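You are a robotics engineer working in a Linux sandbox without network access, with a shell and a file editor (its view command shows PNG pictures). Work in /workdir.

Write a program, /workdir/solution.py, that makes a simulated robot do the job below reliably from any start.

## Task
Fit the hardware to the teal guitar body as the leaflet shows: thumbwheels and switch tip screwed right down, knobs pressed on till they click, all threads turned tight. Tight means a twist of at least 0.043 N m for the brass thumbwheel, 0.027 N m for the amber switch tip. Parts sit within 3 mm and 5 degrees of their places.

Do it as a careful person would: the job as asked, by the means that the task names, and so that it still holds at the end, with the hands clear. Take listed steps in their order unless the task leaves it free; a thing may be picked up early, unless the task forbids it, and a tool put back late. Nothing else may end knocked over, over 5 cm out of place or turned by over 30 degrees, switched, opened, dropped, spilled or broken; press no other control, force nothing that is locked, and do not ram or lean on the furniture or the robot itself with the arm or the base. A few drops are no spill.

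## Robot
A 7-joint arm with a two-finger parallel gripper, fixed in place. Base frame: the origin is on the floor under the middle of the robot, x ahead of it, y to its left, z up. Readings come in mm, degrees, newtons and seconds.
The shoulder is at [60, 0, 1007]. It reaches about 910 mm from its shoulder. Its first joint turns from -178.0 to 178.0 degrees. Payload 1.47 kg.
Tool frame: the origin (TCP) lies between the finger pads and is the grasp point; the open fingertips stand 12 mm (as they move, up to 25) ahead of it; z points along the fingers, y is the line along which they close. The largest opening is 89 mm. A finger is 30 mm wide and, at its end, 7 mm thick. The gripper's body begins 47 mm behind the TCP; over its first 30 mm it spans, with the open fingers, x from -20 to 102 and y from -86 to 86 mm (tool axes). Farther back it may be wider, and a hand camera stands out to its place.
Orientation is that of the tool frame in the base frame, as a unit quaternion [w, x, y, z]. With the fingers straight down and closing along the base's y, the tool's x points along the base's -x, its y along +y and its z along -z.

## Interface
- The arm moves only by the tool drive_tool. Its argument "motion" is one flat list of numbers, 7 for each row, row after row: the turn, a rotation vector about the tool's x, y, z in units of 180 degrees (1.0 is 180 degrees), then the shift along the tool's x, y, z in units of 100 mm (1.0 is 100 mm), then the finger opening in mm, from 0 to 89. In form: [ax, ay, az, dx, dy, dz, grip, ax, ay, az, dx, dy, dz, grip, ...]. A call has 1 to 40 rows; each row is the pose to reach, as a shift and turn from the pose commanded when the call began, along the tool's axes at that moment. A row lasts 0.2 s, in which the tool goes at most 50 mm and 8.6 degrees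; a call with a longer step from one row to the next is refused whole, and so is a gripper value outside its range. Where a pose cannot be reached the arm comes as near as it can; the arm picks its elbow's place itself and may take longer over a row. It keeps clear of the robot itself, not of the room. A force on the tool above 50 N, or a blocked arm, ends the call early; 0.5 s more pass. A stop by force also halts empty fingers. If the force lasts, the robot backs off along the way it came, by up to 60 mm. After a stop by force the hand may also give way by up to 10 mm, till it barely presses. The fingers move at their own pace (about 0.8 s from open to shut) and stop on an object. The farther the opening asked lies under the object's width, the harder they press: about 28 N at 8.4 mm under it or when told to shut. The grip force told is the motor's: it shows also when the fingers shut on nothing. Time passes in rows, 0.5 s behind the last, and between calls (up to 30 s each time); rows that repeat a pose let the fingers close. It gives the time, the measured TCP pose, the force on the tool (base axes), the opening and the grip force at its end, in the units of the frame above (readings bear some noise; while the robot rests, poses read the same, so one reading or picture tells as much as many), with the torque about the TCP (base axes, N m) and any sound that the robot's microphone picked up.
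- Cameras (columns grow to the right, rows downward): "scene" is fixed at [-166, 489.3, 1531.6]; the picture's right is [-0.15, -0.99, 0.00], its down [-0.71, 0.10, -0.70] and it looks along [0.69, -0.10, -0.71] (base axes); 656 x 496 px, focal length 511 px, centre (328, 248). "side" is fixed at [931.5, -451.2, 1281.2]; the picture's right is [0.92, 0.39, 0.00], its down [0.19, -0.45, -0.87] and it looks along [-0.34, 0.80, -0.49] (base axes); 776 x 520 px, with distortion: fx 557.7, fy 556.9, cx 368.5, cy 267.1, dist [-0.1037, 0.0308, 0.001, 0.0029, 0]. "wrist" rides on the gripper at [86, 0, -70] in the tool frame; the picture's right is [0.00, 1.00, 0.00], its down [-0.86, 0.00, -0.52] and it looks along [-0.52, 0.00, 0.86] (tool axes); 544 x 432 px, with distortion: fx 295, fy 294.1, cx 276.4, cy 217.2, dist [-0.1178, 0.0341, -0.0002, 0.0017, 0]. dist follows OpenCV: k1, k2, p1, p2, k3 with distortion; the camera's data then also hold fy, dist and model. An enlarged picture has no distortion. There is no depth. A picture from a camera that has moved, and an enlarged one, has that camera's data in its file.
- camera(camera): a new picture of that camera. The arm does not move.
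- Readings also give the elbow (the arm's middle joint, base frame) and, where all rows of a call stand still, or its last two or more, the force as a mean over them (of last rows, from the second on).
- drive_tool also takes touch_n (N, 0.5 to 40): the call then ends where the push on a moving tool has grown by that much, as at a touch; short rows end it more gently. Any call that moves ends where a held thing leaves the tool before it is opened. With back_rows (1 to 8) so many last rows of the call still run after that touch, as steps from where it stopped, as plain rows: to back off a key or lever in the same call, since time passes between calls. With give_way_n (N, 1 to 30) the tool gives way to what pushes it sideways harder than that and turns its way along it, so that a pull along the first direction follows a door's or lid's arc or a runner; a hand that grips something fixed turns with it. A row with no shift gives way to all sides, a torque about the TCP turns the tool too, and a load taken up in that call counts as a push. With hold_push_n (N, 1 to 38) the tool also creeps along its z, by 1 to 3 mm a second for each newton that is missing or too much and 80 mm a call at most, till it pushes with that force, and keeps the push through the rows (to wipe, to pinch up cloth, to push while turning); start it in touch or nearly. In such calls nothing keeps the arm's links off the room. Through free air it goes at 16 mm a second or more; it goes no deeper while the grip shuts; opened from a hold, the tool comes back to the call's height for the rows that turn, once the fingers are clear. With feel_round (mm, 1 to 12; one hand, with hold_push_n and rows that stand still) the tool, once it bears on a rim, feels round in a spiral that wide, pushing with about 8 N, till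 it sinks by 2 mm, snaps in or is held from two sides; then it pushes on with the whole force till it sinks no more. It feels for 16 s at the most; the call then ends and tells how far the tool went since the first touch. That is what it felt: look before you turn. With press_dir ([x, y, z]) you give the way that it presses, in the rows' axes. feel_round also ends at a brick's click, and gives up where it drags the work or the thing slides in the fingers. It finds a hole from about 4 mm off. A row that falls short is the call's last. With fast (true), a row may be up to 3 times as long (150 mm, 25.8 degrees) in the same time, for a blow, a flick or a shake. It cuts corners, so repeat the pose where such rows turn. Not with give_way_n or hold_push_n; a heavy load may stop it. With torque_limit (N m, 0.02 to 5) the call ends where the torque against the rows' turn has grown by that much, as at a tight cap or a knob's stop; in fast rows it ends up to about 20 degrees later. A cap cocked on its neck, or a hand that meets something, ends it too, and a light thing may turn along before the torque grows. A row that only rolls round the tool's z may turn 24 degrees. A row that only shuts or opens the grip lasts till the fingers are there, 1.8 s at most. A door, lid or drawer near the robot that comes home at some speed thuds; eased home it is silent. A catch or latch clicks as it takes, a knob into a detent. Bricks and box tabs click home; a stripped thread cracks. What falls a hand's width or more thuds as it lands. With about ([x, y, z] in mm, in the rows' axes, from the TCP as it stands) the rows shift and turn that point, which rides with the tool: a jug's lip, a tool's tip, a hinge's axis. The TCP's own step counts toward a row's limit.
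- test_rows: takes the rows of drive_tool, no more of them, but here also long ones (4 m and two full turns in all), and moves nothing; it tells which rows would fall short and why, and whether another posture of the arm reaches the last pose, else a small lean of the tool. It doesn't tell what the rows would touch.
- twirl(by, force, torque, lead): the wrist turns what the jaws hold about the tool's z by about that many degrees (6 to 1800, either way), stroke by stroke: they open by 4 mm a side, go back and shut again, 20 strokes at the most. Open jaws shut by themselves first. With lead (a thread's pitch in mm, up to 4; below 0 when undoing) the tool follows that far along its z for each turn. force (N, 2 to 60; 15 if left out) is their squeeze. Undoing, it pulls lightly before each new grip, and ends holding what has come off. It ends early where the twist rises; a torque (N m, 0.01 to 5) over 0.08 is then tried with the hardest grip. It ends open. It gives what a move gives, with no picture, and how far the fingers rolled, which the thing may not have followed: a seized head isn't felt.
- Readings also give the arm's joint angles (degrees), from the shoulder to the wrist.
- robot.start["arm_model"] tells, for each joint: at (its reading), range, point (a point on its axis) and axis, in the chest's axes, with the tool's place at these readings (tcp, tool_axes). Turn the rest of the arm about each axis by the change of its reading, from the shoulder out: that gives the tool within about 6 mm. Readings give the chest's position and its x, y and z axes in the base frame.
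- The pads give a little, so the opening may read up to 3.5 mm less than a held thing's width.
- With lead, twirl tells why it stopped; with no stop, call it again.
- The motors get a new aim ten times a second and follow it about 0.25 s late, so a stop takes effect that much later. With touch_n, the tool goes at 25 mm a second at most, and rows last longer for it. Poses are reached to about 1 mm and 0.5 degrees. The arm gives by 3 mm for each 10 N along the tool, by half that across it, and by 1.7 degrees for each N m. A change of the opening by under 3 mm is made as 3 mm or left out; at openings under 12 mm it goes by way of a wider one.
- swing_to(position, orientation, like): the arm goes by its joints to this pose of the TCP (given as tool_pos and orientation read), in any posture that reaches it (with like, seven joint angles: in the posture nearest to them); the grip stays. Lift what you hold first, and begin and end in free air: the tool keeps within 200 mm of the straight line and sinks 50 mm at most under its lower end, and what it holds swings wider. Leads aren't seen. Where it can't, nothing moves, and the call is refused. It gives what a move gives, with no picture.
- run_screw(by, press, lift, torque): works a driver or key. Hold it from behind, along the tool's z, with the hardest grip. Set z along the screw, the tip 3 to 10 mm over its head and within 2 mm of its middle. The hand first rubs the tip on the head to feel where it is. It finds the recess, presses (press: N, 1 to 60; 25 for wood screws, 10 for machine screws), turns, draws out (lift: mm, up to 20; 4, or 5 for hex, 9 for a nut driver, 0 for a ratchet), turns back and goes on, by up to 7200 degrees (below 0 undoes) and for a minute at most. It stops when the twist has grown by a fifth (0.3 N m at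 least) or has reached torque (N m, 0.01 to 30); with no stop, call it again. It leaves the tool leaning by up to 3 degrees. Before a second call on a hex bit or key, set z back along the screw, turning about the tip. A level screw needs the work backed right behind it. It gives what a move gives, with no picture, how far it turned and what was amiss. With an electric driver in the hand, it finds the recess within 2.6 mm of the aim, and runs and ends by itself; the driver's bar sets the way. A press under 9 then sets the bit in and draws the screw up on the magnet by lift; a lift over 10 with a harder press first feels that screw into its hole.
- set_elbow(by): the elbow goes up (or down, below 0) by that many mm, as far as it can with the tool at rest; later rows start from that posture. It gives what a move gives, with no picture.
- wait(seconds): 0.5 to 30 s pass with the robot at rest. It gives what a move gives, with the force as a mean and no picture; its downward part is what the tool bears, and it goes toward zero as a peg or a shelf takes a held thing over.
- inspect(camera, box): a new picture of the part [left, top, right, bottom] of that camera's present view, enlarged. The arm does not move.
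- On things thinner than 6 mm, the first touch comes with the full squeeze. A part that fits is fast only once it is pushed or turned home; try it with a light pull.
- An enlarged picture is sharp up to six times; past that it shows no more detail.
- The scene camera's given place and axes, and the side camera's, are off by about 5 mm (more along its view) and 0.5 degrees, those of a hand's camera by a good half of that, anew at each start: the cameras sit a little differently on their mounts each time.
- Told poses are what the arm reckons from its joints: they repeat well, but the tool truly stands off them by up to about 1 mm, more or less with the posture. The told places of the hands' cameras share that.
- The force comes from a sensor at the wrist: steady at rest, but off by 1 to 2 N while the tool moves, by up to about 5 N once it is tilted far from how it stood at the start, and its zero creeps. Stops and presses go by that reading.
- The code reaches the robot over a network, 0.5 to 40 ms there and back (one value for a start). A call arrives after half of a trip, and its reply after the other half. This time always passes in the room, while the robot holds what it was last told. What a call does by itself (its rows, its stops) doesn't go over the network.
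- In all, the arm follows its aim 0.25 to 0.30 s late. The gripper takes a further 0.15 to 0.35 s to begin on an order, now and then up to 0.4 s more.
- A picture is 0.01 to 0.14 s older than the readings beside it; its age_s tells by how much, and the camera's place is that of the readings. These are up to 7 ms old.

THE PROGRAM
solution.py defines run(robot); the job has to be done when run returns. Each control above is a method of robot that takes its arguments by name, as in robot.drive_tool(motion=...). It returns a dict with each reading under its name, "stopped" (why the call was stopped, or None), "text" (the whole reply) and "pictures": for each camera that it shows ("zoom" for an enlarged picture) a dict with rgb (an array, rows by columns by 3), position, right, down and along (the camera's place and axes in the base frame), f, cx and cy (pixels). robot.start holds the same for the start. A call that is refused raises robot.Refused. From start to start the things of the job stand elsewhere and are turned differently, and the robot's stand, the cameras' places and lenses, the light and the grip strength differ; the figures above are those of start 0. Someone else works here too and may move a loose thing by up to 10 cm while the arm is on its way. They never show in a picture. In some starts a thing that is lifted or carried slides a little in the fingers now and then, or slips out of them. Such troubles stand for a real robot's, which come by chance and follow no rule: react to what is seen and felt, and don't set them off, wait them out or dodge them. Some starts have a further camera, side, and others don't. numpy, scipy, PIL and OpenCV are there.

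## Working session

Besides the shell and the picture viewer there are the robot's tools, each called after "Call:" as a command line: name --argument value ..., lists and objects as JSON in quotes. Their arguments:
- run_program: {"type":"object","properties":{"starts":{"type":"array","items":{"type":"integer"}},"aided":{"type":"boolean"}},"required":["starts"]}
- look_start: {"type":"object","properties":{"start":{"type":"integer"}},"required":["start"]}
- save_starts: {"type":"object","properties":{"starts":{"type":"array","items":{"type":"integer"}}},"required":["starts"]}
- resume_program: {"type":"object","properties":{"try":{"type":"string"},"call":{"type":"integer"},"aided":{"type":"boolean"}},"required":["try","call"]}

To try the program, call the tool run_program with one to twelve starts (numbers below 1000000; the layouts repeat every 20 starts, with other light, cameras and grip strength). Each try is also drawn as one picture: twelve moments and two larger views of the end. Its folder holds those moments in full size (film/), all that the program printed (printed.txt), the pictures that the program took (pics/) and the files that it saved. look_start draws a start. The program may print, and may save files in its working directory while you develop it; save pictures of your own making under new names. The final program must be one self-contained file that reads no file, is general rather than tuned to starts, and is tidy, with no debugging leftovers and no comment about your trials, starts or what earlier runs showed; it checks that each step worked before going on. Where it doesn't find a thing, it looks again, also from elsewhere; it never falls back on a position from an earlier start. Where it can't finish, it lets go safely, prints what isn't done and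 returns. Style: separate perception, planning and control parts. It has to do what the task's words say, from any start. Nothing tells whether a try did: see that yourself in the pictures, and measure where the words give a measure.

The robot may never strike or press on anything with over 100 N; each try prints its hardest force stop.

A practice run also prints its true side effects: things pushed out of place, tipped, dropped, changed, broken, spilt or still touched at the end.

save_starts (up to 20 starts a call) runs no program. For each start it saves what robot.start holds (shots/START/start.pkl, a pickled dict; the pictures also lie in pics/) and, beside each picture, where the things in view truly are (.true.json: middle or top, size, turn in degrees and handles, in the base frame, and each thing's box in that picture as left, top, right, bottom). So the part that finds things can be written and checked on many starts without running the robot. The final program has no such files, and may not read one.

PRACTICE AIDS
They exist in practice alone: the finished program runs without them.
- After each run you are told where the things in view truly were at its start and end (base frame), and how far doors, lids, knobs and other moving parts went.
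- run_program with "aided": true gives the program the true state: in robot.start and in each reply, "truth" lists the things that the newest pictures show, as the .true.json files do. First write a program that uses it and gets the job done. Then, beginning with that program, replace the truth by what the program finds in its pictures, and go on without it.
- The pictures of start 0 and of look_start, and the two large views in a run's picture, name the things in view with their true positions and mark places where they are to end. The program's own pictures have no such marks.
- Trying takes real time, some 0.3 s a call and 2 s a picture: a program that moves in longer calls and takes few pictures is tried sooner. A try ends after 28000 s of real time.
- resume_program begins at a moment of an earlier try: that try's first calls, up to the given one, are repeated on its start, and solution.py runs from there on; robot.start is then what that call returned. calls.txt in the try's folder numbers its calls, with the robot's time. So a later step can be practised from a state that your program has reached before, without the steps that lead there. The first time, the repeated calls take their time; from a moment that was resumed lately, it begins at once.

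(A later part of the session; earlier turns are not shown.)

```bash
cd /workdir && sed -n 400,661p src/b_perception.py
```

```text
        return Thing(self.kind, tool @ self.pose)

    @property
    def points(self):
        return apply(self.pose, self.kind.shape.shell)


def resting_poses(kind, level):
    """The ways in which a part can lie on a level surface."""
    size = kind.shape.high - kind.shape.low
    if not kind.round:
        yaws = np.linspace(0, 180, int(size[1] / 2.3), endpoint=False)
        return [shift(z=level) @ turn(z=yaw) for yaw in yaws]
    lying = [shift(z=level + size[0] / 2) @ turn(z=yaw) @ turn(x=90) for yaw in range(0, 360, 24)]
    return [shift(z=level)] + (lying if kind.rolls else [])


def supporting_plane(points, relief, spot):
    """The plane (normal and offset) in which the points rest on the relief, weighed down at the spot."""
    support = np.c_[points[:, :2], relief.under(points)]
    planes = np.array([[0, 0, 1, -support[:, 2].max()]])
    if np.ptp(support[:, 2]) > 0:
        hull = ConvexHull(np.vstack([support, support.mean(0) - (0, 0, 200)])).equations
        planes = np.vstack([planes, hull[hull[:, 2] > 0.5]])
    return planes[((planes[:, :2] @ spot[:2] + planes[:, 3]) / planes[:, 2]).argmax()]


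def settled_poses(kind, guess, relief, eye):
    """The poses in which the part could rest on the relief, and look as at the guess from the eye."""
    shape, seen = kind.shape, apply(guess, kind.shape.middle)
    stance = shift(z=shape.high[0]) @ turn(x=90) if kind.is_lying(guess) else np.eye(4)
    centre, ray, poses = apply(stance, shape.middle), seen - eye, []
    for lean in ((0, 0, 0), (6, 0, 0), (-6, 0, 0), (0, 6, 0), (0, -6, 0)):
        frame = shift(*seen) @ turn(z=heading(guess[:3, 0])) @ shift(*-centre)
        for _ in range(3):
            spot = apply(frame, centre * (1, 1, 0) + lean)
            points = spot[None] if kind.round else apply(frame, shape.underside)
            plane = supporting_plane(points, relief, spot)
            normal = plane[:3]
            side = unit(np.cross(normal, guess[:3, 0]))
            frame = shift(*eye + ray * (centre[2] - plane[3] - normal @ eye) / (normal @ ray))
            frame[:3, :3] = np.c_[np.cross(side, normal), side, normal]
            frame = frame @ shift(*-centre)
        if all(abs(pose_step(inverse(pose) @ frame @ stance)).max() > 2.5 for pose in poses):
            poses.append(frame @ stance)
    return poses


def likely_poses(kind, guess, relief, eye):
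    """The ways in which a part that was sighted at the guess could rest there."""
    shape = kind.shape
    if kind.rolls:
        stances = resting_poses(kind, 0)
        guesses = [shift(*apply(guess, shape.middle) - apply(pose, shape.middle)) @ pose for pose in stances]
    else:
        guesses = [guess @ shift(y=slide) for slide in ((0,) if kind.round else (0, -10, 10))]
    return [pose for guess in guesses for pose in settled_poses(kind, guess, relief, eye)]


def fit_part(kind, starts, views, close):
    """The best fit of a part from any of these poses."""
    best = Fit(starts[0], 0.0, 0.0)
    for start in starts:
        spin = 0.01 if kind.round else 4
        doubt = ((4, 0.3, 4, 1.5, 12, spin) if kind.is_lying(start) else
                 (4, 4, 0.2, 0.05, 0.05, spin) if tilt(start) < 1 else (4, 4, 1.5, 3, 3, spin))
        fit = fit_shape(kind.shape, start, views, doubt, 6.0, (2.0, 1.3, 0.8, 0.5))
        if close and len(views) > 1:
            fit = refit_each(kind.shape, fit, views)
        if fit.score > best.score + 0.02:
            best = fit
        if best.score > 0.9 and not kind.is_lying(start):
            break
    return best


def fit_held(held, tool, view):
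    """Where a part is in the hand. It is taken to have slid only if the picture clearly says so."""
    shape, guess = held.kind.shape, tool @ held.pose
    closing, gauged = abs(held.pose[1, :3]), abs(held.origin.part[2, :3])
    firm = fit_shape(shape, guess, [view], (*1.5 - 1.1 * gauged, *0.3 + 1.2 * closing), search=2)
    pads = shift(z=fingertip_reach(held.width) - 5)
    swings = (0,) if firm.score > 0.7 else (0, -12, 12, -25, 25)
    slid = max((fit_shape(shape, tool @ pads @ turn(y=swing) @ inverse(pads) @ held.pose, [view],
                          (*5 - 4 * closing, *0.5 + 10 * closing), 8, (3, 2, 1.5, 1, 0.6, 0.4))
                for swing in swings), key=lambda fit: fit.score)
    log('held', pose_step(inverse(guess) @ firm.pose), firm.score, pose_step(inverse(guess) @ slid.pose), slid.score) #dev
    return slid if slid.score > firm.score + 0.06 else firm


SCAN_HEIGHT = 12.0


class Bench:
    """What is known of the guitar, the boards and the parts."""
    SURE = 0.66

    def __init__(self, guitar):
        self.guitar = guitar
        self.leaflet = apply(guitar, LEAFLET_ZONE)
        self.boards = []
        self.obstacles = []         # racks, and what the fingers have run into
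        self.loose = []
        self.fitted = {}            # for each step, its part's pose in the guitar's frame
        self.refuted = []           # sightings that a closer look did not bear out

    @property
    def table(self):
        return self.guitar[2, 3] - BODY_HEIGHT

    def relief(self, loose=()):
        """The boards, the guitar with all that is fitted to it, and these loose parts."""
        relief = Relief(self.table)
        relief.add([apply(board, BOARD.points) for board in self.boards] + [self.leaflet])
        relief.paint(apply(self.guitar, OUTLINE), self.guitar[2, 3])
        for cavity in CAVITIES:
            relief.paint(apply(self.guitar, rectangle_points(19, 35, 0, cavity)),
                         self.guitar[2, 3] + BLACK_PICKUP.home)
        posts = [apply(self.guitar, solid.points) for solid in GUITAR.solids if solid.centre[2] > 0]
        parts = [apply(thing.pose, solid.points) for thing in self.mounted() + list(loose)
                 for solid in thing.kind.shape.solids]
        relief.add(posts + parts + self.obstacles)
        return relief

    def mounted(self, without=None):
        return [Thing(step.kind, self.guitar @ pose) for step, pose in self.fitted.items()
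                if step is not without]

    def rack_level(self, kind):
        return self.table + BOARD_HEIGHT + kind.rack_height

    def rack_of(self, thing):
        """The solids of the rack on which the part lies, if it does."""
        kind = thing.kind
        racked = kind.rack and tilt(thing.pose) < 1 and abs(thing.pose[2, 3] - self.rack_level(kind)) < 1
        return [apply(thing.pose, points) for points in kind.rack] if racked else []

    def best(self, kind):
        """The most promising loose part of a kind, or None."""
        return max((thing for thing in self.loose if thing.kind is kind),
                   key=lambda thing: thing.score, default=None)

    def lacks(self, kind):
        needed = sum(step.kind is kind and step not in self.fitted for step in STEPS)
        return sum(thing.kind is kind and thing.score > self.SURE for thing in self.loose) < needed

    def measure(self, kind, guess, views, relief, close=True):
        """The part near the guess, or None if its edges or its colour are not there."""
        eye, middle = views[-1].eye, apply(guess, kind.shape.middle)
        starts = likely_poses(kind, guess, relief, eye)
        levels = [self.rack_level(kind)] if kind.rack and middle[2] < self.guitar[2, 3] - 5 else []
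        places = [apply(self.guitar, (*step.place, 0)) for step in STEPS if step.kind is kind]
        if min(np.hypot(*(place - middle)[:2]) for place in places) < 15:
            levels += [self.guitar[2, 3] + kind.rest]
            starts += [guess]
        starts = [shift(*on_level(eye, middle, level + kind.shape.middle[2])[:2], level)
                  @ turn(z=heading(guess[:3, 0])) for level in levels] + starts
        fit = fit_part(kind, starts, views, close)
        score = fit.score - 0.3 * max(0.0, 0.9 - fit.seen)
        good = score > kind.least_score and shows_colour(kind, fit.pose, views)
        return Thing(kind, fit.pose, score) if good else None

    def blockers(self, without=None):
        return [(thing.kind.shape, thing.pose) for thing in self.mounted(without)]

    def assembly(self, without=None):
        """The guitar with what is fitted to it."""
        return Assembly([(GUITAR, np.eye(4))] + [(step.kind.shape, pose) for step, pose in self.fitted.items()
                                                 if step is not without])

    def track_guitar(self, view, without=None):
        """Corrects the guitar's pose from a close view of some of it. Returns whether it was there."""
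        fit = fit_shape(self.assembly(without), self.guitar, [view], (2, 2, 0.1, 0.01, 0.01, 0.3), search=5)
        log('track', pose_step(inverse(self.guitar) @ fit.pose), fit.score) #dev
        show('track', [view], (self.assembly(without), fit.pose)) #dev
        if fit.score > 0.4:
            self.guitar = fit.pose
        return fit.score > 0.4

    def measure_seat(self, step, view):
        """Where the step's part comes to rest, from the very edges that it goes onto."""
        base = step.around
        shape, guess = (base.kind.shape, self.guitar @ self.fitted[base]) if base else (GUITAR, self.guitar)
        view = view.behind(self.blockers(base) + [(GUITAR, self.guitar)] * bool(base))
        fit = fit_shape(shape, guess, [view], (1, 1, 0.1, 0.01, 0.01, 0.7 if base else 0.15))
        log('seat', pose_step(inverse(guess) @ fit.pose), fit.score) #dev
        pose = fit.pose if fit.score > 0.4 else guess
        return raised(pose, step.kind.rest - base.kind.home) if base else pose @ step.seat(step.kind.rest)

    def measure_mounted(self, step, height, view):
        """The step's part in its place at about this height, or just over it; or None."""
        kind = step.kind
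        self.track_guitar(view.behind([(kind.shape, self.guitar @ step.seat(height))]), step)
        view = view.behind(self.blockers(step) + [(GUITAR, self.guitar)])
        play = 0.3 if kind.round else 0.7
        fit = fit_shape(kind.shape, self.guitar @ step.seat(height), [view], (play, play, 4, 2, 2, play), search=6)
        log('check', pose_step(inverse(self.guitar @ step.seat(height)) @ fit.pose), fit.score) #dev
        show('check', [view], (kind.shape, fit.pose)) #dev
        good = fit.score > 0.45 and shows_colour(kind, fit.pose, [view])
        return Thing(kind, fit.pose, fit.score) if good else None

    def sits(self, step, thing, height):
        """Whether the part is at the step's place, level, and no higher than about this."""
        pose = inverse(self.guitar @ step.seat(height)) @ thing.pose
        return np.hypot(*pose[:2, 3]) < 3.5 and pose[2, 3] < 2.2 and tilt(pose) < 5

    def snug(self, step, thing):
        """The pose in the guitar's frame in which the seated part ends."""
        return upright(inverse(self.guitar) @ thing.pose, step.kind.home)

    def add(self, thing):
        """Keeps the better one where two sightings overlap."""
        rivals = [other for other in self.loose if other.overlaps(thing)]
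        if all(thing.merit > other.merit for other in rivals):
            self.loose = [other for other in self.loose if other not in rivals] + [thing]

    def update(self, views, keep=None):
        """Forgets the parts that have left their places in the views, and adds new ones.

        keep is a part that was measured from close by; no other sighting displaces it.
        """
        self.loose = [thing for thing in self.loose if not self.is_gone(thing, views)]
        self.loose += [keep] if keep else []
        relief = self.relief()
        for view, on_guitar in itertools.product(views, (False, True)):
            kinds = list(filter(self.lacks, KINDS))
            level = self.guitar[2, 3] if on_guitar else self.table + BOARD_HEIGHT / 2
            edges = EdgeMap(view, level + SCAN_HEIGHT, 1.5) if kinds else None
            for kind in filter(self.lacks, kinds):
                for guess in self.guesses(kind, edges, on_guitar):
                    if self.is_news(Thing(kind, guess), views):
                        thing = self.measure(kind, guess, views, relief, close=False)
                        if thing and not (keep and keep.overlaps(thing)):
                            self.add(thing)

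    def is_gone(self, thing, views):
        fit = fit_shape(thing.kind.shape, thing.pose, views, (2, 2, 1, 1, 1, 2), search=4)
        return fit.seen > 0.8 and (fit.score < thing.kind.least_score - 0.1
                                   or not shows_colour(thing.kind, fit.pose, views))

    def known(self):
        return self.mounted() + [thing for thing in self.loose if thing.score > self.SURE]

    def is_news(self, sighting, views):
        known = self.known() + [thing for thing in self.refuted if thing.kind is sighting.kind]
        return not any(sighting.overlaps(thing) for thing in known) and (
            sighting.kind is RING or shows_colour(sighting.kind, sighting.pose, views))

    def guesses(self, kind, edges, on_guitar):
        """Poses at which the map may show a part of this kind, on the guitar or beside it."""
        region = edges.view.holds(edges.view.project(edges.grid))
        region &= edges.covered([apply(self.guitar, OUTLINE)]) == on_guitar
        region &= ~edges.covered([footprint(thing.kind.shape, thing.pose) for thing in self.known()])
        if kind.colour != 'grey':
            region &= has_colour(kind.colour, edges.colours)
        if not region.any():
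            return []
        poses = resting_poses(kind, edges.level - SCAN_HEIGHT)
        if kind.rack and not on_guitar:
            poses += resting_poses(kind, self.rack_level(kind))
        tiles = 3 if kind.round or kind.shape.high[2] > 20 else 1
        return edges.scan(kind.shape, poses, 4, max(12, kind.shape.high[1] / 2), tiles, region)
```

```bash
cd /workdir && cat src/c_planning.py
```

```text
# =============================================================================
# Planning
# =============================================================================

def tool_pose(position, yaw, pitch=0.0):
    """Fingers down, the camera's side toward yaw, and the fingers leaning that way by pitch."""
    return shift(*position) @ turn(z=yaw) @ turn(x=180) @ turn(y=pitch)


def aimed_pose(mount, point, distance, yaw, pitch):
    """The tool's pose at which a camera on this mount has the point in the middle of its picture."""
    pose = tool_pose((0, 0, 0), yaw, pitch)
    return shift(*point - apply(pose @ mount, (0, 0, distance))) @ pose


def camera_side(pose):
    return heading(pose[:3, 1]) + 90


def between(start, end, share):
    """The pose on the straight way from start to end."""
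    pose = start @ turn(*share * pose_step(inverse(start) @ end)[3:])
    pose[:3, 3] = start[:3, 3] + share * (end - start)[:3, 3]
    return pose


class Kinematics:
    """The arm's joints, from the model that the robot tells."""

    def __init__(self, start):
        model = start['arm_model']
        chest = shift(*start['chest position'])
        chest[:3, :3] = np.array(start['chest axes']).T
        self.zero = np.array(model['at'])
        self.low, self.high = np.array(model['range']).T
        self.points = apply(chest, model['point'])
        self.axes = unit(np.array(model['axis']) @ chest[:3, :3].T)
        self.tool = chest @ shift(*model['tcp'])
        self.tool[:3, :3] = Rotation.from_matrix(
            chest[:3, :3] @ np.array(model['tool_axes']).T).as_matrix()
        self.shoulder = self.points[0]
        self.postures = {}

    def forward(self, joints):
        """The tool's pose, and a point and the direction of each joint's axis."""
        turns = Rotation.from_rotvec(self.axes * (joints - self.zero)[:, None], degrees=True)
        pose, points, axes = np.eye(4), [], []
        for point, axis, matrix in zip(self.points, self.axes, turns.as_matrix()):
            points.append(apply(pose, point))
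            axes.append(pose[:3, :3] @ axis)
            link = shift(*(point - matrix @ point))
            link[:3, :3] = matrix
            pose = pose @ link
        return pose @ self.tool, np.array(points), np.array(axes)

    def bearing(self, position):
        return heading(np.asarray(position) - self.shoulder)

    def roll(self, pose):
        """About the last joint's angle: zero where the camera is on the hand's outer side."""
        return wrap(self.bearing(pose[:3, 3]) - camera_side(pose))

    def drawn_in(self, pose, radius=450.0):
        """The pose, moved toward the robot till it is within the radius."""
        out = (pose[:3, 3] - self.shoulder) * (1, 1, 0)
        return shift(*unit(out) * min(0, radius - np.linalg.norm(out))) @ pose

    def arc(self, start, end, stride=40.0):
        """Rows that lead round the robot, and never roll the wrist toward its stop."""
        polar, leans = [], []
        for pose in (start, end):
            x, y, z = pose[:3, 3]
            radius = np.hypot(x - self.shoulder[0], y - self.shoulder[1])
            polar.append(np.array([radius, self.bearing(pose[:3, 3]), z, self.roll(pose)]))
            leans.append(inverse(tool_pose(pose[:3, 3], camera_side(pose))) @ pose)
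        change = polar[1] - polar[0]
        length = np.linalg.norm(change[:3] * (1, np.radians(max(polar[0][0], polar[1][0])), 1))
        angle = abs(change[1] - change[3]) + np.linalg.norm(pose_step(inverse(leans[0]) @ leans[1]))
        count, poses = int(max(length, 5 * angle) / stride) + 1, []
        for share in np.arange(1, count + 1) / count:
            radius, bearing, z, roll = polar[0] + share * change
            position = apply(shift(*self.shoulder[:2], z) @ turn(z=bearing), (radius, 0, 0))
            poses.append(tool_pose(position, bearing - roll) @ between(*leans, share))
        return poses

    def solve(self, target):
        """Joint angles, elbow up and well inside their ranges, or None."""
        joints = np.array([self.bearing(target[:3, 3]), 20, 0, 80, 0, 70, self.roll(target)])
        low, high = self.low + 8, self.high - 8
        low[3] = 32
        for _ in range(40):
            pose, points, axes = self.forward(joints)
            error = np.r_[(target - pose)[:3, 3] / 300,
                          Rotation.from_matrix(target[:3, :3] @ pose[:3, :3].T).as_rotvec()]
            if np.linalg.norm(error) < 1e-3:
                return joints
            slopes = np.vstack([np.cross(axes, pose[:3, 3] - points).T / 300, axes.T])
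            step = np.degrees(slopes.T @ np.linalg.solve(slopes @ slopes.T + 1e-3 * np.eye(6), error))
            joints = np.clip(joints + step * min(1, 20 / abs(step).max()), low, high)
        return None

    def strain(self, pose):
        """A cost that grows as the wrist nears its stops; infinite out of reach."""
        key = tuple(np.round(np.r_[pose[:3, 3] / 12, pose[:3, 1:3].ravel() * 12]))
        if key not in self.postures:
            self.postures[key] = self.solve(pose) if abs(self.roll(pose)) < 140 else None
        joints = self.postures[key]
        if joints is None or abs(joints[4]) > 75 or abs(joints[6]) > 145:
            return np.inf
        return 0.4 * (joints[6] / 140) ** 2 + 0.4 * (joints[4] / 75) ** 2


@dataclass
class Grasp:
    tool: np.ndarray    # the tool's pose in the part's frame
    width: float
    cost: float = 0.0


def pad_contact(tool, width, face):
    """The points of a face that the pad covers."""
    x, _, z = apply(inverse(tool), face).T
    end = fingertip_reach(width) - 1.1
    return face[(abs(x) < 14) & (z < end) & (z > end - 28)]


def leaning_hand(pitch, width):
    """The hand closing along x at this pitch, and the corners of its fingertips."""
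    tool = tool_pose((0, 0, 0), 90, pitch)
    return tool, apply(tool, box_corners((-15, 15), (0,), (fingertip_reach(width),)))


def standing_tools(kind, hold):
    """The hand at a standing part: leaning, deep or shallow, off the middle; each with its cost."""
    strip = box_corners((0,), np.arange(-60, 61, 2), hold.levels)
    floors = np.arange(-3, hold.heights[1] - 1, 0.5 if hold.heights[1] < 8 else 1.5)
    slides = np.arange(-12, 13, 3) if kind.round else np.arange(-2, 3) * hold.length / 8
    for pitch, floor in itertools.product((0, 15, -15, 30, -30, 42, -42, 55, -55), floors):
        tool, corners = leaning_hand(pitch, hold.width)
        tool = raised(tool, floor - corners[:, 2].min())
        covered = pad_contact(tool, hold.width, strip)
        for slide in slides if len(covered) else ():
            yield shift(y=slide - covered[:, 1].mean()) @ tool, abs(slide) / 25 + abs(pitch) / 60


def lying_tools(kind, hold):
    """The hand at a round part on its side: a corner of the fingertips reaches nearly to the floor."""
    for side, pitch, gap, height in itertools.product(
            (1, -1), (30, 36, 42, 48, 55, 62, 70, 90), (0.6, 1.5, 3), np.arange(2, 15, 1.5)):
        tool, corners = leaning_hand(side * pitch, hold.width)
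        _, y, z = corners.mean(0) if pitch == 90 else corners[(side * corners[:, 1]).argmax()]
        yield shift(0, side * (hold.width / 2 - gap) - y, height - z) @ tool, abs(height - 7) / 25


@lru_cache(maxsize=None)
def grasps(kind, lying):
    """The ways to close the fingers on a part, best first; more contact makes a better grasp."""
    found = []
    for hold in kind.holds:
        frame = turn(z=90 * hold.lengthwise) @ shift(x=hold.offset)
        face = box_corners((0,), np.arange(1 - hold.length / 2, hold.length / 2), hold.levels)
        for tool, cost in (lying_tools if lying else standing_tools)(kind, hold):
            contact = pad_contact(tool, hold.width, face)
            length, height = np.ptp(contact, axis=0)[1:] + 0.5 if len(contact) else (0, 0)
            if height > 0.4 and (kind.round or length > 5):
                cost += hold.cost + 4 / min(height, 12) + (0 if kind.round else 6 / length)
                found.append(Grasp(frame @ tool, hold.width, cost))
    return sorted(found, key=lambda grasp: grasp.cost)


def way_up(tool):
    """The steepest direction in which the hand can move with its pads in their planes."""
    return unit(np.array([0, 0, 1]) - tool[:3, 1] * tool[2, 1])


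def levelled(thing):
    """The part's pose if it did not lean sideways."""
    across, along = unit(thing.pose[:3, 0] * (1, 1, 0)), thing.pose[:3, 1]
    up = unit(np.cross(across, along))
    pose = shift(*thing.middle)
    pose[:3, :3] = np.c_[across, np.cross(up, across), up]
    return pose @ shift(*-thing.kind.shape.middle)


@dataclass
class Stance:
    """The hand round a part."""
    part: np.ndarray
    tool: np.ndarray
    opening: float
    clearance: float    # of the fingertips, over what lies under them
    cost: float


@dataclass
class Transfer:
    grasp: Grasp
    take: Stance
    put: Stance
    staged: bool = False    # the part is only laid down, to be taken again another way

    @property
    def cost(self):
        return self.grasp.cost + self.take.cost + self.put.cost


class Planner:
    """Finds poses of the hand that are in reach and clear of the relief."""
    SLACK = 1.5     # a part may be let go this far over where it comes to rest
    STAGES = (-135, 95), (-60, 105), (110, -90), (120, 90)     # free spots on the guitar's top

    def __init__(self, kinematics, relief):
        self.kinematics, self.relief = kinematics, relief

    def stance(self, part, grasp):
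        """The hand at the part with as much room as there is; reach is not checked."""
        tool = part @ grasp.tool
        slope = abs(tool[2, 1])
        if slope > 0.6 or tool[2, 2] > -0.4:
            return None
        closed = self.relief.clearance(apply(tool, hand_points(round(grasp.width))), 1)
        if closed < 0.2:
            return None
        way = [shift(*way_up(tool) * height) @ tool for height in ((0, 12, 24) if slope > 0.1 else (0,))]
        stances = []
        for spare, margin, cost in ((12, 3, 0.0), (8, 2, 0.3), (5, 1, 0.8)):
            opening = min(89, round(grasp.width + spare))
            room = min(closed, *(self.relief.clearance(apply(pose, hand_points(opening)), margin)
                                 for pose in way))
            if room >= 0.2:
                cost += 3 * max(0, -0.2 - tool[2, 0])    # the camera would see things edge-on
                cost += 3 * slope + 0.5 * max(0, 1.5 - room) + 0.08 * max(0, 4.5 - room)
                stances.append(Stance(part, tool, opening, room, cost))
        return min(stances, key=lambda stance: stance.cost, default=None)

    def best_stance(self, parts, grasp, limit=np.inf):
        """The cheapest stance under the limit, for a part in any of these poses."""
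        best = None
        for part in sorted(parts, key=lambda part: abs(self.kinematics.roll(part @ grasp.tool))):
            stance = self.stance(part, grasp)
            if stance and stance.cost < limit:
                stance.cost += self.kinematics.strain(raised(stance.tool, 60))
                if stance.cost < limit:
                    best, limit = stance, stance.cost
        return best

    def goals(self, kind, pose):
        return [raised(pose, self.SLACK) @ spin for spin in kind.spins]

    def putting(self, held, goal, near=None):
        """The stance for a part as it sits in the hand, turned as it is at near if that can be."""
        grasp = Grasp(inverse(held.pose), held.width)
        goals = self.goals(held.kind, goal)
        choices = [goals] if near is None else [[min(goals, key=lambda pose: turn_between(pose, near))], goals]
        stances = (self.best_stance([raised(pose, extra) for pose in poses], grasp)
                   for poses in choices for extra in (0, 1.5, 3))
        return next(filter(None, stances), None)

    def transfer(self, kind, start, goal):
        """The best way to take a part at the start and to put it at the goal, or None."""
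        starts, goals = [start @ spin for spin in kind.spins], self.goals(kind, goal)
        best, limit = None, 12.0
        for grasp in grasps(kind, kind.is_lying(start)):
            if grasp.cost >= limit:
                break
            take = self.best_stance(starts, grasp, limit - grasp.cost)
            put = take and self.best_stance(goals, grasp, limit - grasp.cost - take.cost)
            if put:
                best = Transfer(grasp, take, put)
                limit = best.cost - 0.1
        return best

    def stages(self, kind, start, guitar):
        """Poses on the guitar's top in which a part could be laid down on its way."""
        for spot in self.STAGES:
            place = guitar @ shift(*spot)
            poses = [place, place @ turn(z=90)]
            if kind.is_lying(start):
                yaw = self.kinematics.bearing(place[:3, 3]) - 90
                poses = [shift(*place[:3, 3]) @ turn(z=yaw + off) @ shift(z=kind.shape.high[0]) @ turn(x=90)
                         for off in (0, -40, 40)]
            for pose in poses:
                if np.ptp(self.relief.under(apply(pose, kind.shape.shell), 6)) == 0:
                    yield pose

    def route(self, thing, seat, guitar):
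        """The transfer to the seat or else to a stage from which there is one; None if neither."""
        direct = self.transfer(thing.kind, thing.pose, seat)
        if direct:
            return direct
        stages = (stage for stage in self.stages(thing.kind, thing.pose, guitar)
                  if self.transfer(thing.kind, stage, seat))
        for stage in itertools.islice(stages, 3):
            for start in (thing.pose, levelled(thing)):
                first = self.transfer(thing.kind, start, stage)
                if first:
                    first.staged = True
                    return first
        return None

    def viewpoint(self, mount, point, distance, yaw=None, slant=0):
        """A pose of the tool from which its camera has the point in the middle, or None.

        The camera's side is toward yaw if that can be. Each slant gives another direction of view.
        """
        bearing = self.kinematics.bearing(point)
        yaws = [bearing + turned for turned in np.roll((0, 35, -35), -slant)]
        pitches = np.roll((31, 20, 40, 10, 50, 0), -slant)
        choices = [] if yaw is None or abs(wrap(yaw - bearing)) > 70 else [(yaw, 24), (yaw, 31)]
        for yaw, pitch in choices + list(itertools.product(yaws, pitches)):
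            pose = aimed_pose(mount, point, distance, yaw, pitch)
            lift = max(0, 15 - self.relief.clearance(apply(pose, hand_points(89)), 8))
            if lift < 60 and self.kinematics.strain(raised(pose, lift)) < np.inf:
                return raised(pose, lift)
        return None

    def safe_height(self, start, end, points):
        """How high the tool has to travel for these points of its frame to clear everything."""
        return max(pose[2, 3] + 10 - self.relief.clearance(apply(pose, points), 6)
                   for pose in [start] + self.kinematics.arc(start, end, 10))

    def legs(self, start, end, points):
        """The poses to pass, each with the height at which to go there.

        Where something tall is in the way, the way leads past it on the robot's side.
        """
        ways = [[start, end], [start, *map(self.kinematics.drawn_in, (start, end)), end]]
        ways = ([(b, self.safe_height(a, b, points)) for a, b in zip(way, way[1:])] for way in ways)
        direct = next(ways)
        return direct if direct[0][1] < max(start[2, 3], end[2, 3]) + 100 else next(ways)
```

```bash
cd /workdir && cat src/d_control.py
```

```text
# =============================================================================
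# Control
# =============================================================================

class Setback(Exception):
    """Something went wrong that another attempt may mend."""


def reading_pose(reply):
    w, x, y, z = reply['orientation']
    pose = shift(*reply['tool_pos'])
    pose[:3, :3] = Rotation.from_quat([x, y, z, w]).as_matrix()
    return pose


def straight_rows(start, end, stride=40.0):
    length = np.linalg.norm((end - start)[:3, 3])
    count = int(max(length / stride, turn_between(start, end) / 8)) + 1
    return [between(start, end, (k + 1) / count) for k in range(count)]


class Arm:
    """Moves the tool by poses in the base frame and keeps the latest readings."""
    GIVE_ALONG, GIVE_ACROSS = 0.3, 0.15     # mm for each newton

    def __init__(self, robot):
        self.robot = robot
        self.kinematics = Kinematics(robot.start)
        self.held = None
        self.clicks = 0
        self.read(robot.start)
        self.zero = self.wrench
        self.aim = self.pose
        self.grip = min(89.0, self.opening)

    def read(self, reply):
        self.pose = reading_pose(reply)
        self.joints = np.array(reply['joint angles'])
        self.wrench = np.r_[reply.get('mean force', reply['force']), reply['ft_torque']]
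        self.opening = reply['gripper_width']
        self.squeeze = reply['finger_force']
        self.clicks += any(sound in str(reply.get('heard')) for sound in ('snap', 'click'))
        return reply

    @property
    def load(self):
        """The force and the torque on the tool since it was last tared."""
        return self.wrench - self.zero

    def wait(self):
        self.read(self.robot.wait(seconds=0.5))

    def tare(self):
        self.zero = self.wrench

    def follow(self, poses, **options):
        """Sends the poses as rows. Returns whether the tool went the whole way."""
        for first in range(0, len(poses), 40):
            steps = [pose_step(inverse(self.aim) @ pose) for pose in poses[first:first + 40]]
            motion = [float(n) for s in steps for n in (*s[3:] / 180, *s[:3] / 100, self.grip)]
            reply = self.read(self.robot.drive_tool(motion=motion, **options))
            short = 'out of reach' in reply['text']
            self.aim = self.commanded(self.aim @ step_pose(steps[-1]), reply['text'], short, options)
            if self.held and (self.squeeze < 3 or 'left the tool' in reply['text']):
                self.held = None
                raise Setback('the part slipped out of the fingers')
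            if reply['stopped'] or short:
                return False
        return True

    def commanded(self, target, text, short, options):
        """The pose that the robot aims at after a call toward the target."""
        miss = (self.pose - target)[:3, 3]
        if 'now the measured one' in text or 'feel_round' in options:
            return self.pose
        if "on the row's line" in text:
            way = unit((target - self.aim)[:3, 3])
            target = shift(*way * (miss @ way)) @ target
        elif 'hold_push_n' in options:
            target = raised(target, miss[2] - self.GIVE_ALONG * self.load[2])
        miss = np.linalg.norm((self.pose - target)[:3, 3]) - self.GIVE_ALONG * np.linalg.norm(self.wrench[:3])
        strayed = miss > 3 or turn_between(target, self.pose) > 2.5
        return self.pose if strayed and not short else target

    def move(self, target, stride=40.0, rest=0, **options):
        """Goes straight to the target, by at most stride in a row."""
        return self.follow(straight_rows(self.aim, target, stride) + [target] * rest, **options)

    def travel(self, target, height):
        """Goes up to the height if it is lower, round the robot, and down to the target."""
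        start, end = (raised(pose, max(0, height - pose[2, 3])) for pose in (self.aim, target))
        if not self.follow(straight_rows(self.aim, start, 25) + self.kinematics.arc(start, end)
                           + straight_rows(end, target, 25) + [target]):
            raise Setback('the arm did not get where it was sent')

    def swing(self, target):
        """Goes to the target by the joints, and arrives with the elbow up."""
        x, y, z, w = Rotation.from_matrix(target[:3, :3]).as_quat().tolist()
        self.read(self.robot.swing_to(position=target[:3, 3].tolist(), orientation=[w, x, y, z],
                                      like=self.kinematics.solve(target).tolist()))
        self.aim = self.pose

        self.grip = float(np.clip(opening, 0, 89))
        self.follow([self.aim] * 3)

    def settle(self, target, tries=4):
        """Corrects the aim till the measured pose is at the target."""
        for _ in range(tries):
            miss = (target - self.pose)[:3, 3]
            if np.hypot(*miss[:2]) < 0.35 and abs(miss[2]) < 1.0:
                break
            self.move(between(self.aim, target @ inverse(self.pose) @ self.aim, 0.7), rest=2)

    def eased(self):
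        """The aim, shifted so that the sideways load wanes."""
        return shift(*np.clip(self.GIVE_ACROSS * self.load[:2], -1, 1)) @ self.aim


class Hand:
    """What the fingers do: take, put on, let go, screw and press."""
    SQUEEZE = 6.0       # how far under a part's width the fingers are sent
    STAND_OFF = 50.0

    def __init__(self, arm):
        self.arm = arm
        self.clear = 89.0   # how far the fingers have room to open

    def stand_off(self, tool):
        return shift(*way_up(tool) * self.STAND_OFF) @ tool

    def reach(self, tool):
        """Goes down round a part. Returns whether nothing stopped the fingers well before."""
        arm = self.arm
        if not arm.move(tool, stride=4, rest=1, touch_n=4):
            if np.linalg.norm((arm.pose - tool)[:3, 3]) > 2.5:
                return False
            arm.move(raised(arm.aim, 0.7), rest=1)
        return True

    def close(self, width, extra=0.0):
        arm = self.arm
        arm.set_grip(width - self.SQUEEZE - extra)
        if arm.squeeze < 8:
            arm.wait()
        if arm.squeeze < 8 or abs(arm.opening - width) > 4.5:
            raise Setback('the fingers did not close on the part as they should')

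    def take(self, kind, stance, width):
        arm = self.arm
        self.close(width)
        arm.held = Held(kind, inverse(arm.pose) @ stance.part, width, stance)
        arm.move(shift(*way_up(arm.aim) * 14) @ arm.aim, stride=5)

    def let_go(self):
        arm = self.arm
        arm.held = None
        arm.set_grip(self.clear)
        arm.move(self.stand_off(arm.aim), stride=15, rest=1)

    def sink(self, level):
        """Lowers the tool toward the level while it gives way; returns the height that is left."""
        arm = self.arm
        for count in range(5):
            before = arm.pose[2, 3]
            arm.move(raised(arm.eased(), level - 2.5 - arm.aim[2, 3]), stride=2, touch_n=5)
            arm.wait()
            if arm.pose[2, 3] < level or count and before - arm.pose[2, 3] < 0.5:
                break
        return arm.pose[2, 3] - level

    def put_on(self, tool, depth, slack):
        """Lowers the held part by the depth to this pose of the tool, feeling for the way if it catches.

        Returns whether it came within the slack.
        """
        arm = self.arm
        above = raised(tool, depth + 3)
        arm.move(above, stride=10, rest=2)
        arm.settle(above)
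        arm.tare()
        left = self.sink(tool[2, 3])
        log('left', left) #dev
        for _ in range(2):
            if left > slack:
                arm.follow([arm.aim] * 3, hold_push_n=8, feel_round=4, press_dir=(-arm.aim[2, :3]).tolist())
                arm.move(raised(arm.aim, 1.5), rest=2)
                left = self.sink(tool[2, 3])
                log('left after feeling', left) #dev
        return left <= slack

    def stroke(self, start, joint, stride):
        """Rows that roll the tool from the start till its last joint stands at this angle."""
        angle = joint - self.arm.joints[6]
        return [start @ turn(z=turned) for turned in np.linspace(0, angle, int(abs(angle) / stride) + 2)]

    def screw(self, kind, grip_point):
        """Turns a part down its thread, stroke by stroke, till it is tight."""
        arm, width = self.arm, kind.holds[0].width
        if not self.reach(tool_pose(grip_point, camera_side(arm.aim))):
            raise Setback(f'the fingers do not get round the {kind.name}')
        for _ in range(14):
            rows = self.stroke(tool_pose(grip_point, camera_side(arm.aim)), -115, 20)
            arm.follow(rows + rows[-1:] * 2)
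            arm.tare()
            self.close(width)
            grip_point = grip_point + (arm.eased() - arm.aim)[:3, 3]
            if not arm.follow(self.stroke(arm.aim, 105, 15)[1:], hold_push_n=3, torque_limit=0.05):
                if self.tighten(kind, width):
                    return self.let_go()
            arm.set_grip(self.clear)
        raise Setback('the thread did not get tight')

    def tighten(self, kind, width):
        """Turns on in small steps with the hardest grip. Returns whether the twist is ample."""
        arm = self.arm
        self.close(width, extra=3)
        slack = 0
        while slack < 6 and arm.joints[6] < 160:
            arm.follow([arm.aim @ turn(z=4)] * 3)
            twist = arm.load[5]
            slack += twist < 0.035
            if twist > 2.5 * kind.twist:
                arm.wait()
                if (twist + arm.load[5]) / 2 > 2.5 * kind.twist:
                    return True
        return False

    def press(self, tool):
        """Presses with the shut fingertips, which meet the part at this pose, till it clicks."""
        arm = self.arm
        clicks = arm.clicks
        arm.move(raised(tool, 4), stride=15, rest=2)
        arm.settle(raised(tool, 4))
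        arm.tare()
        arm.move(raised(arm.aim, -9), stride=1, touch_n=2)
        for _ in range(20):
            if arm.clicks > clicks or arm.load[2] > 45:
                break
            arm.move(raised(arm.eased(), -1.0), rest=2)
        arm.move(self.stand_off(arm.aim), stride=10, rest=1)
        return arm.clicks > clicks


class Camera:
    """The hand's camera, with the error of its mount once that is known."""

    def __init__(self, arm):
        self.arm = arm
        self.wide = View(arm.robot.start['pictures']['wrist'])
        self.told_mount = inverse(arm.pose) @ self.wide.told
        self.error = np.eye(4)

    @property
    def mount(self):
        return self.told_mount @ self.error

    def look(self, points=None):
        """A picture that is enlarged as far as it still holds the points."""
        size = self.wide.size
        low, high = np.zeros(2), size
        if points is not None:
            pixels = self.wide.pixels(apply(inverse(self.arm.pose @ self.mount), points))
            pixels = pixels.clip(0, size)
            half = size / 2 * np.clip((np.ptp(pixels, axis=0) / size).max(), 1 / 6, 1)
            middle = np.clip((pixels.min(0) + pixels.max(0)) / 2, half, size - half)
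            low, high = middle - half, middle + half
        reply = self.arm.robot.inspect(camera='wrist', box=[int(n) for n in (*low, *high)])
        return View(reply['pictures']['zoom'], self.error,
                    [(fingers_shape(round(self.arm.opening)), self.arm.pose)])

    def look_at(self, shape, pose, margin):
        return self.look(apply(pose, shape.bounds(margin)))

    def look_past(self, points):
        """A picture in which what the hand holds counts as being in the way."""
        held = self.arm.held
        return self.look(points).behind([(held.kind.shape, self.arm.pose @ held.pose)] if held else [])

    def look_ahead(self):
        """A picture of the middle two thirds of the camera's field."""
        return self.look(apply(self.arm.pose @ self.mount, box_corners((-180, 180), (-150, 110), (280,))))

    def calibrate(self):
        """Finds the error of the mount from pictures of the open fingers. Returns whether it could."""
        arm = self.arm
        views = [self.look(apply(arm.pose, box_corners((-18, 18), (side * 41, side * 58), (-15, 18))))
                 for side in (-1, 1)]
        for view in views:
            view.blockers = []
        fit = fit_shape(fingertips_shape(arm.opening), arm.pose, views, [1e-3] * 6, search=8,
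                        mount_doubt=(3, 3, 3, 0.25, 0.25, 0.25))
        log('fingers', pose_step(inverse(views[0].told) @ views[0].pose), fit.score) #dev
        if fit.score > 0.3:
            self.error = inverse(views[0].told) @ views[0].pose
        return fit.score > 0.3
```

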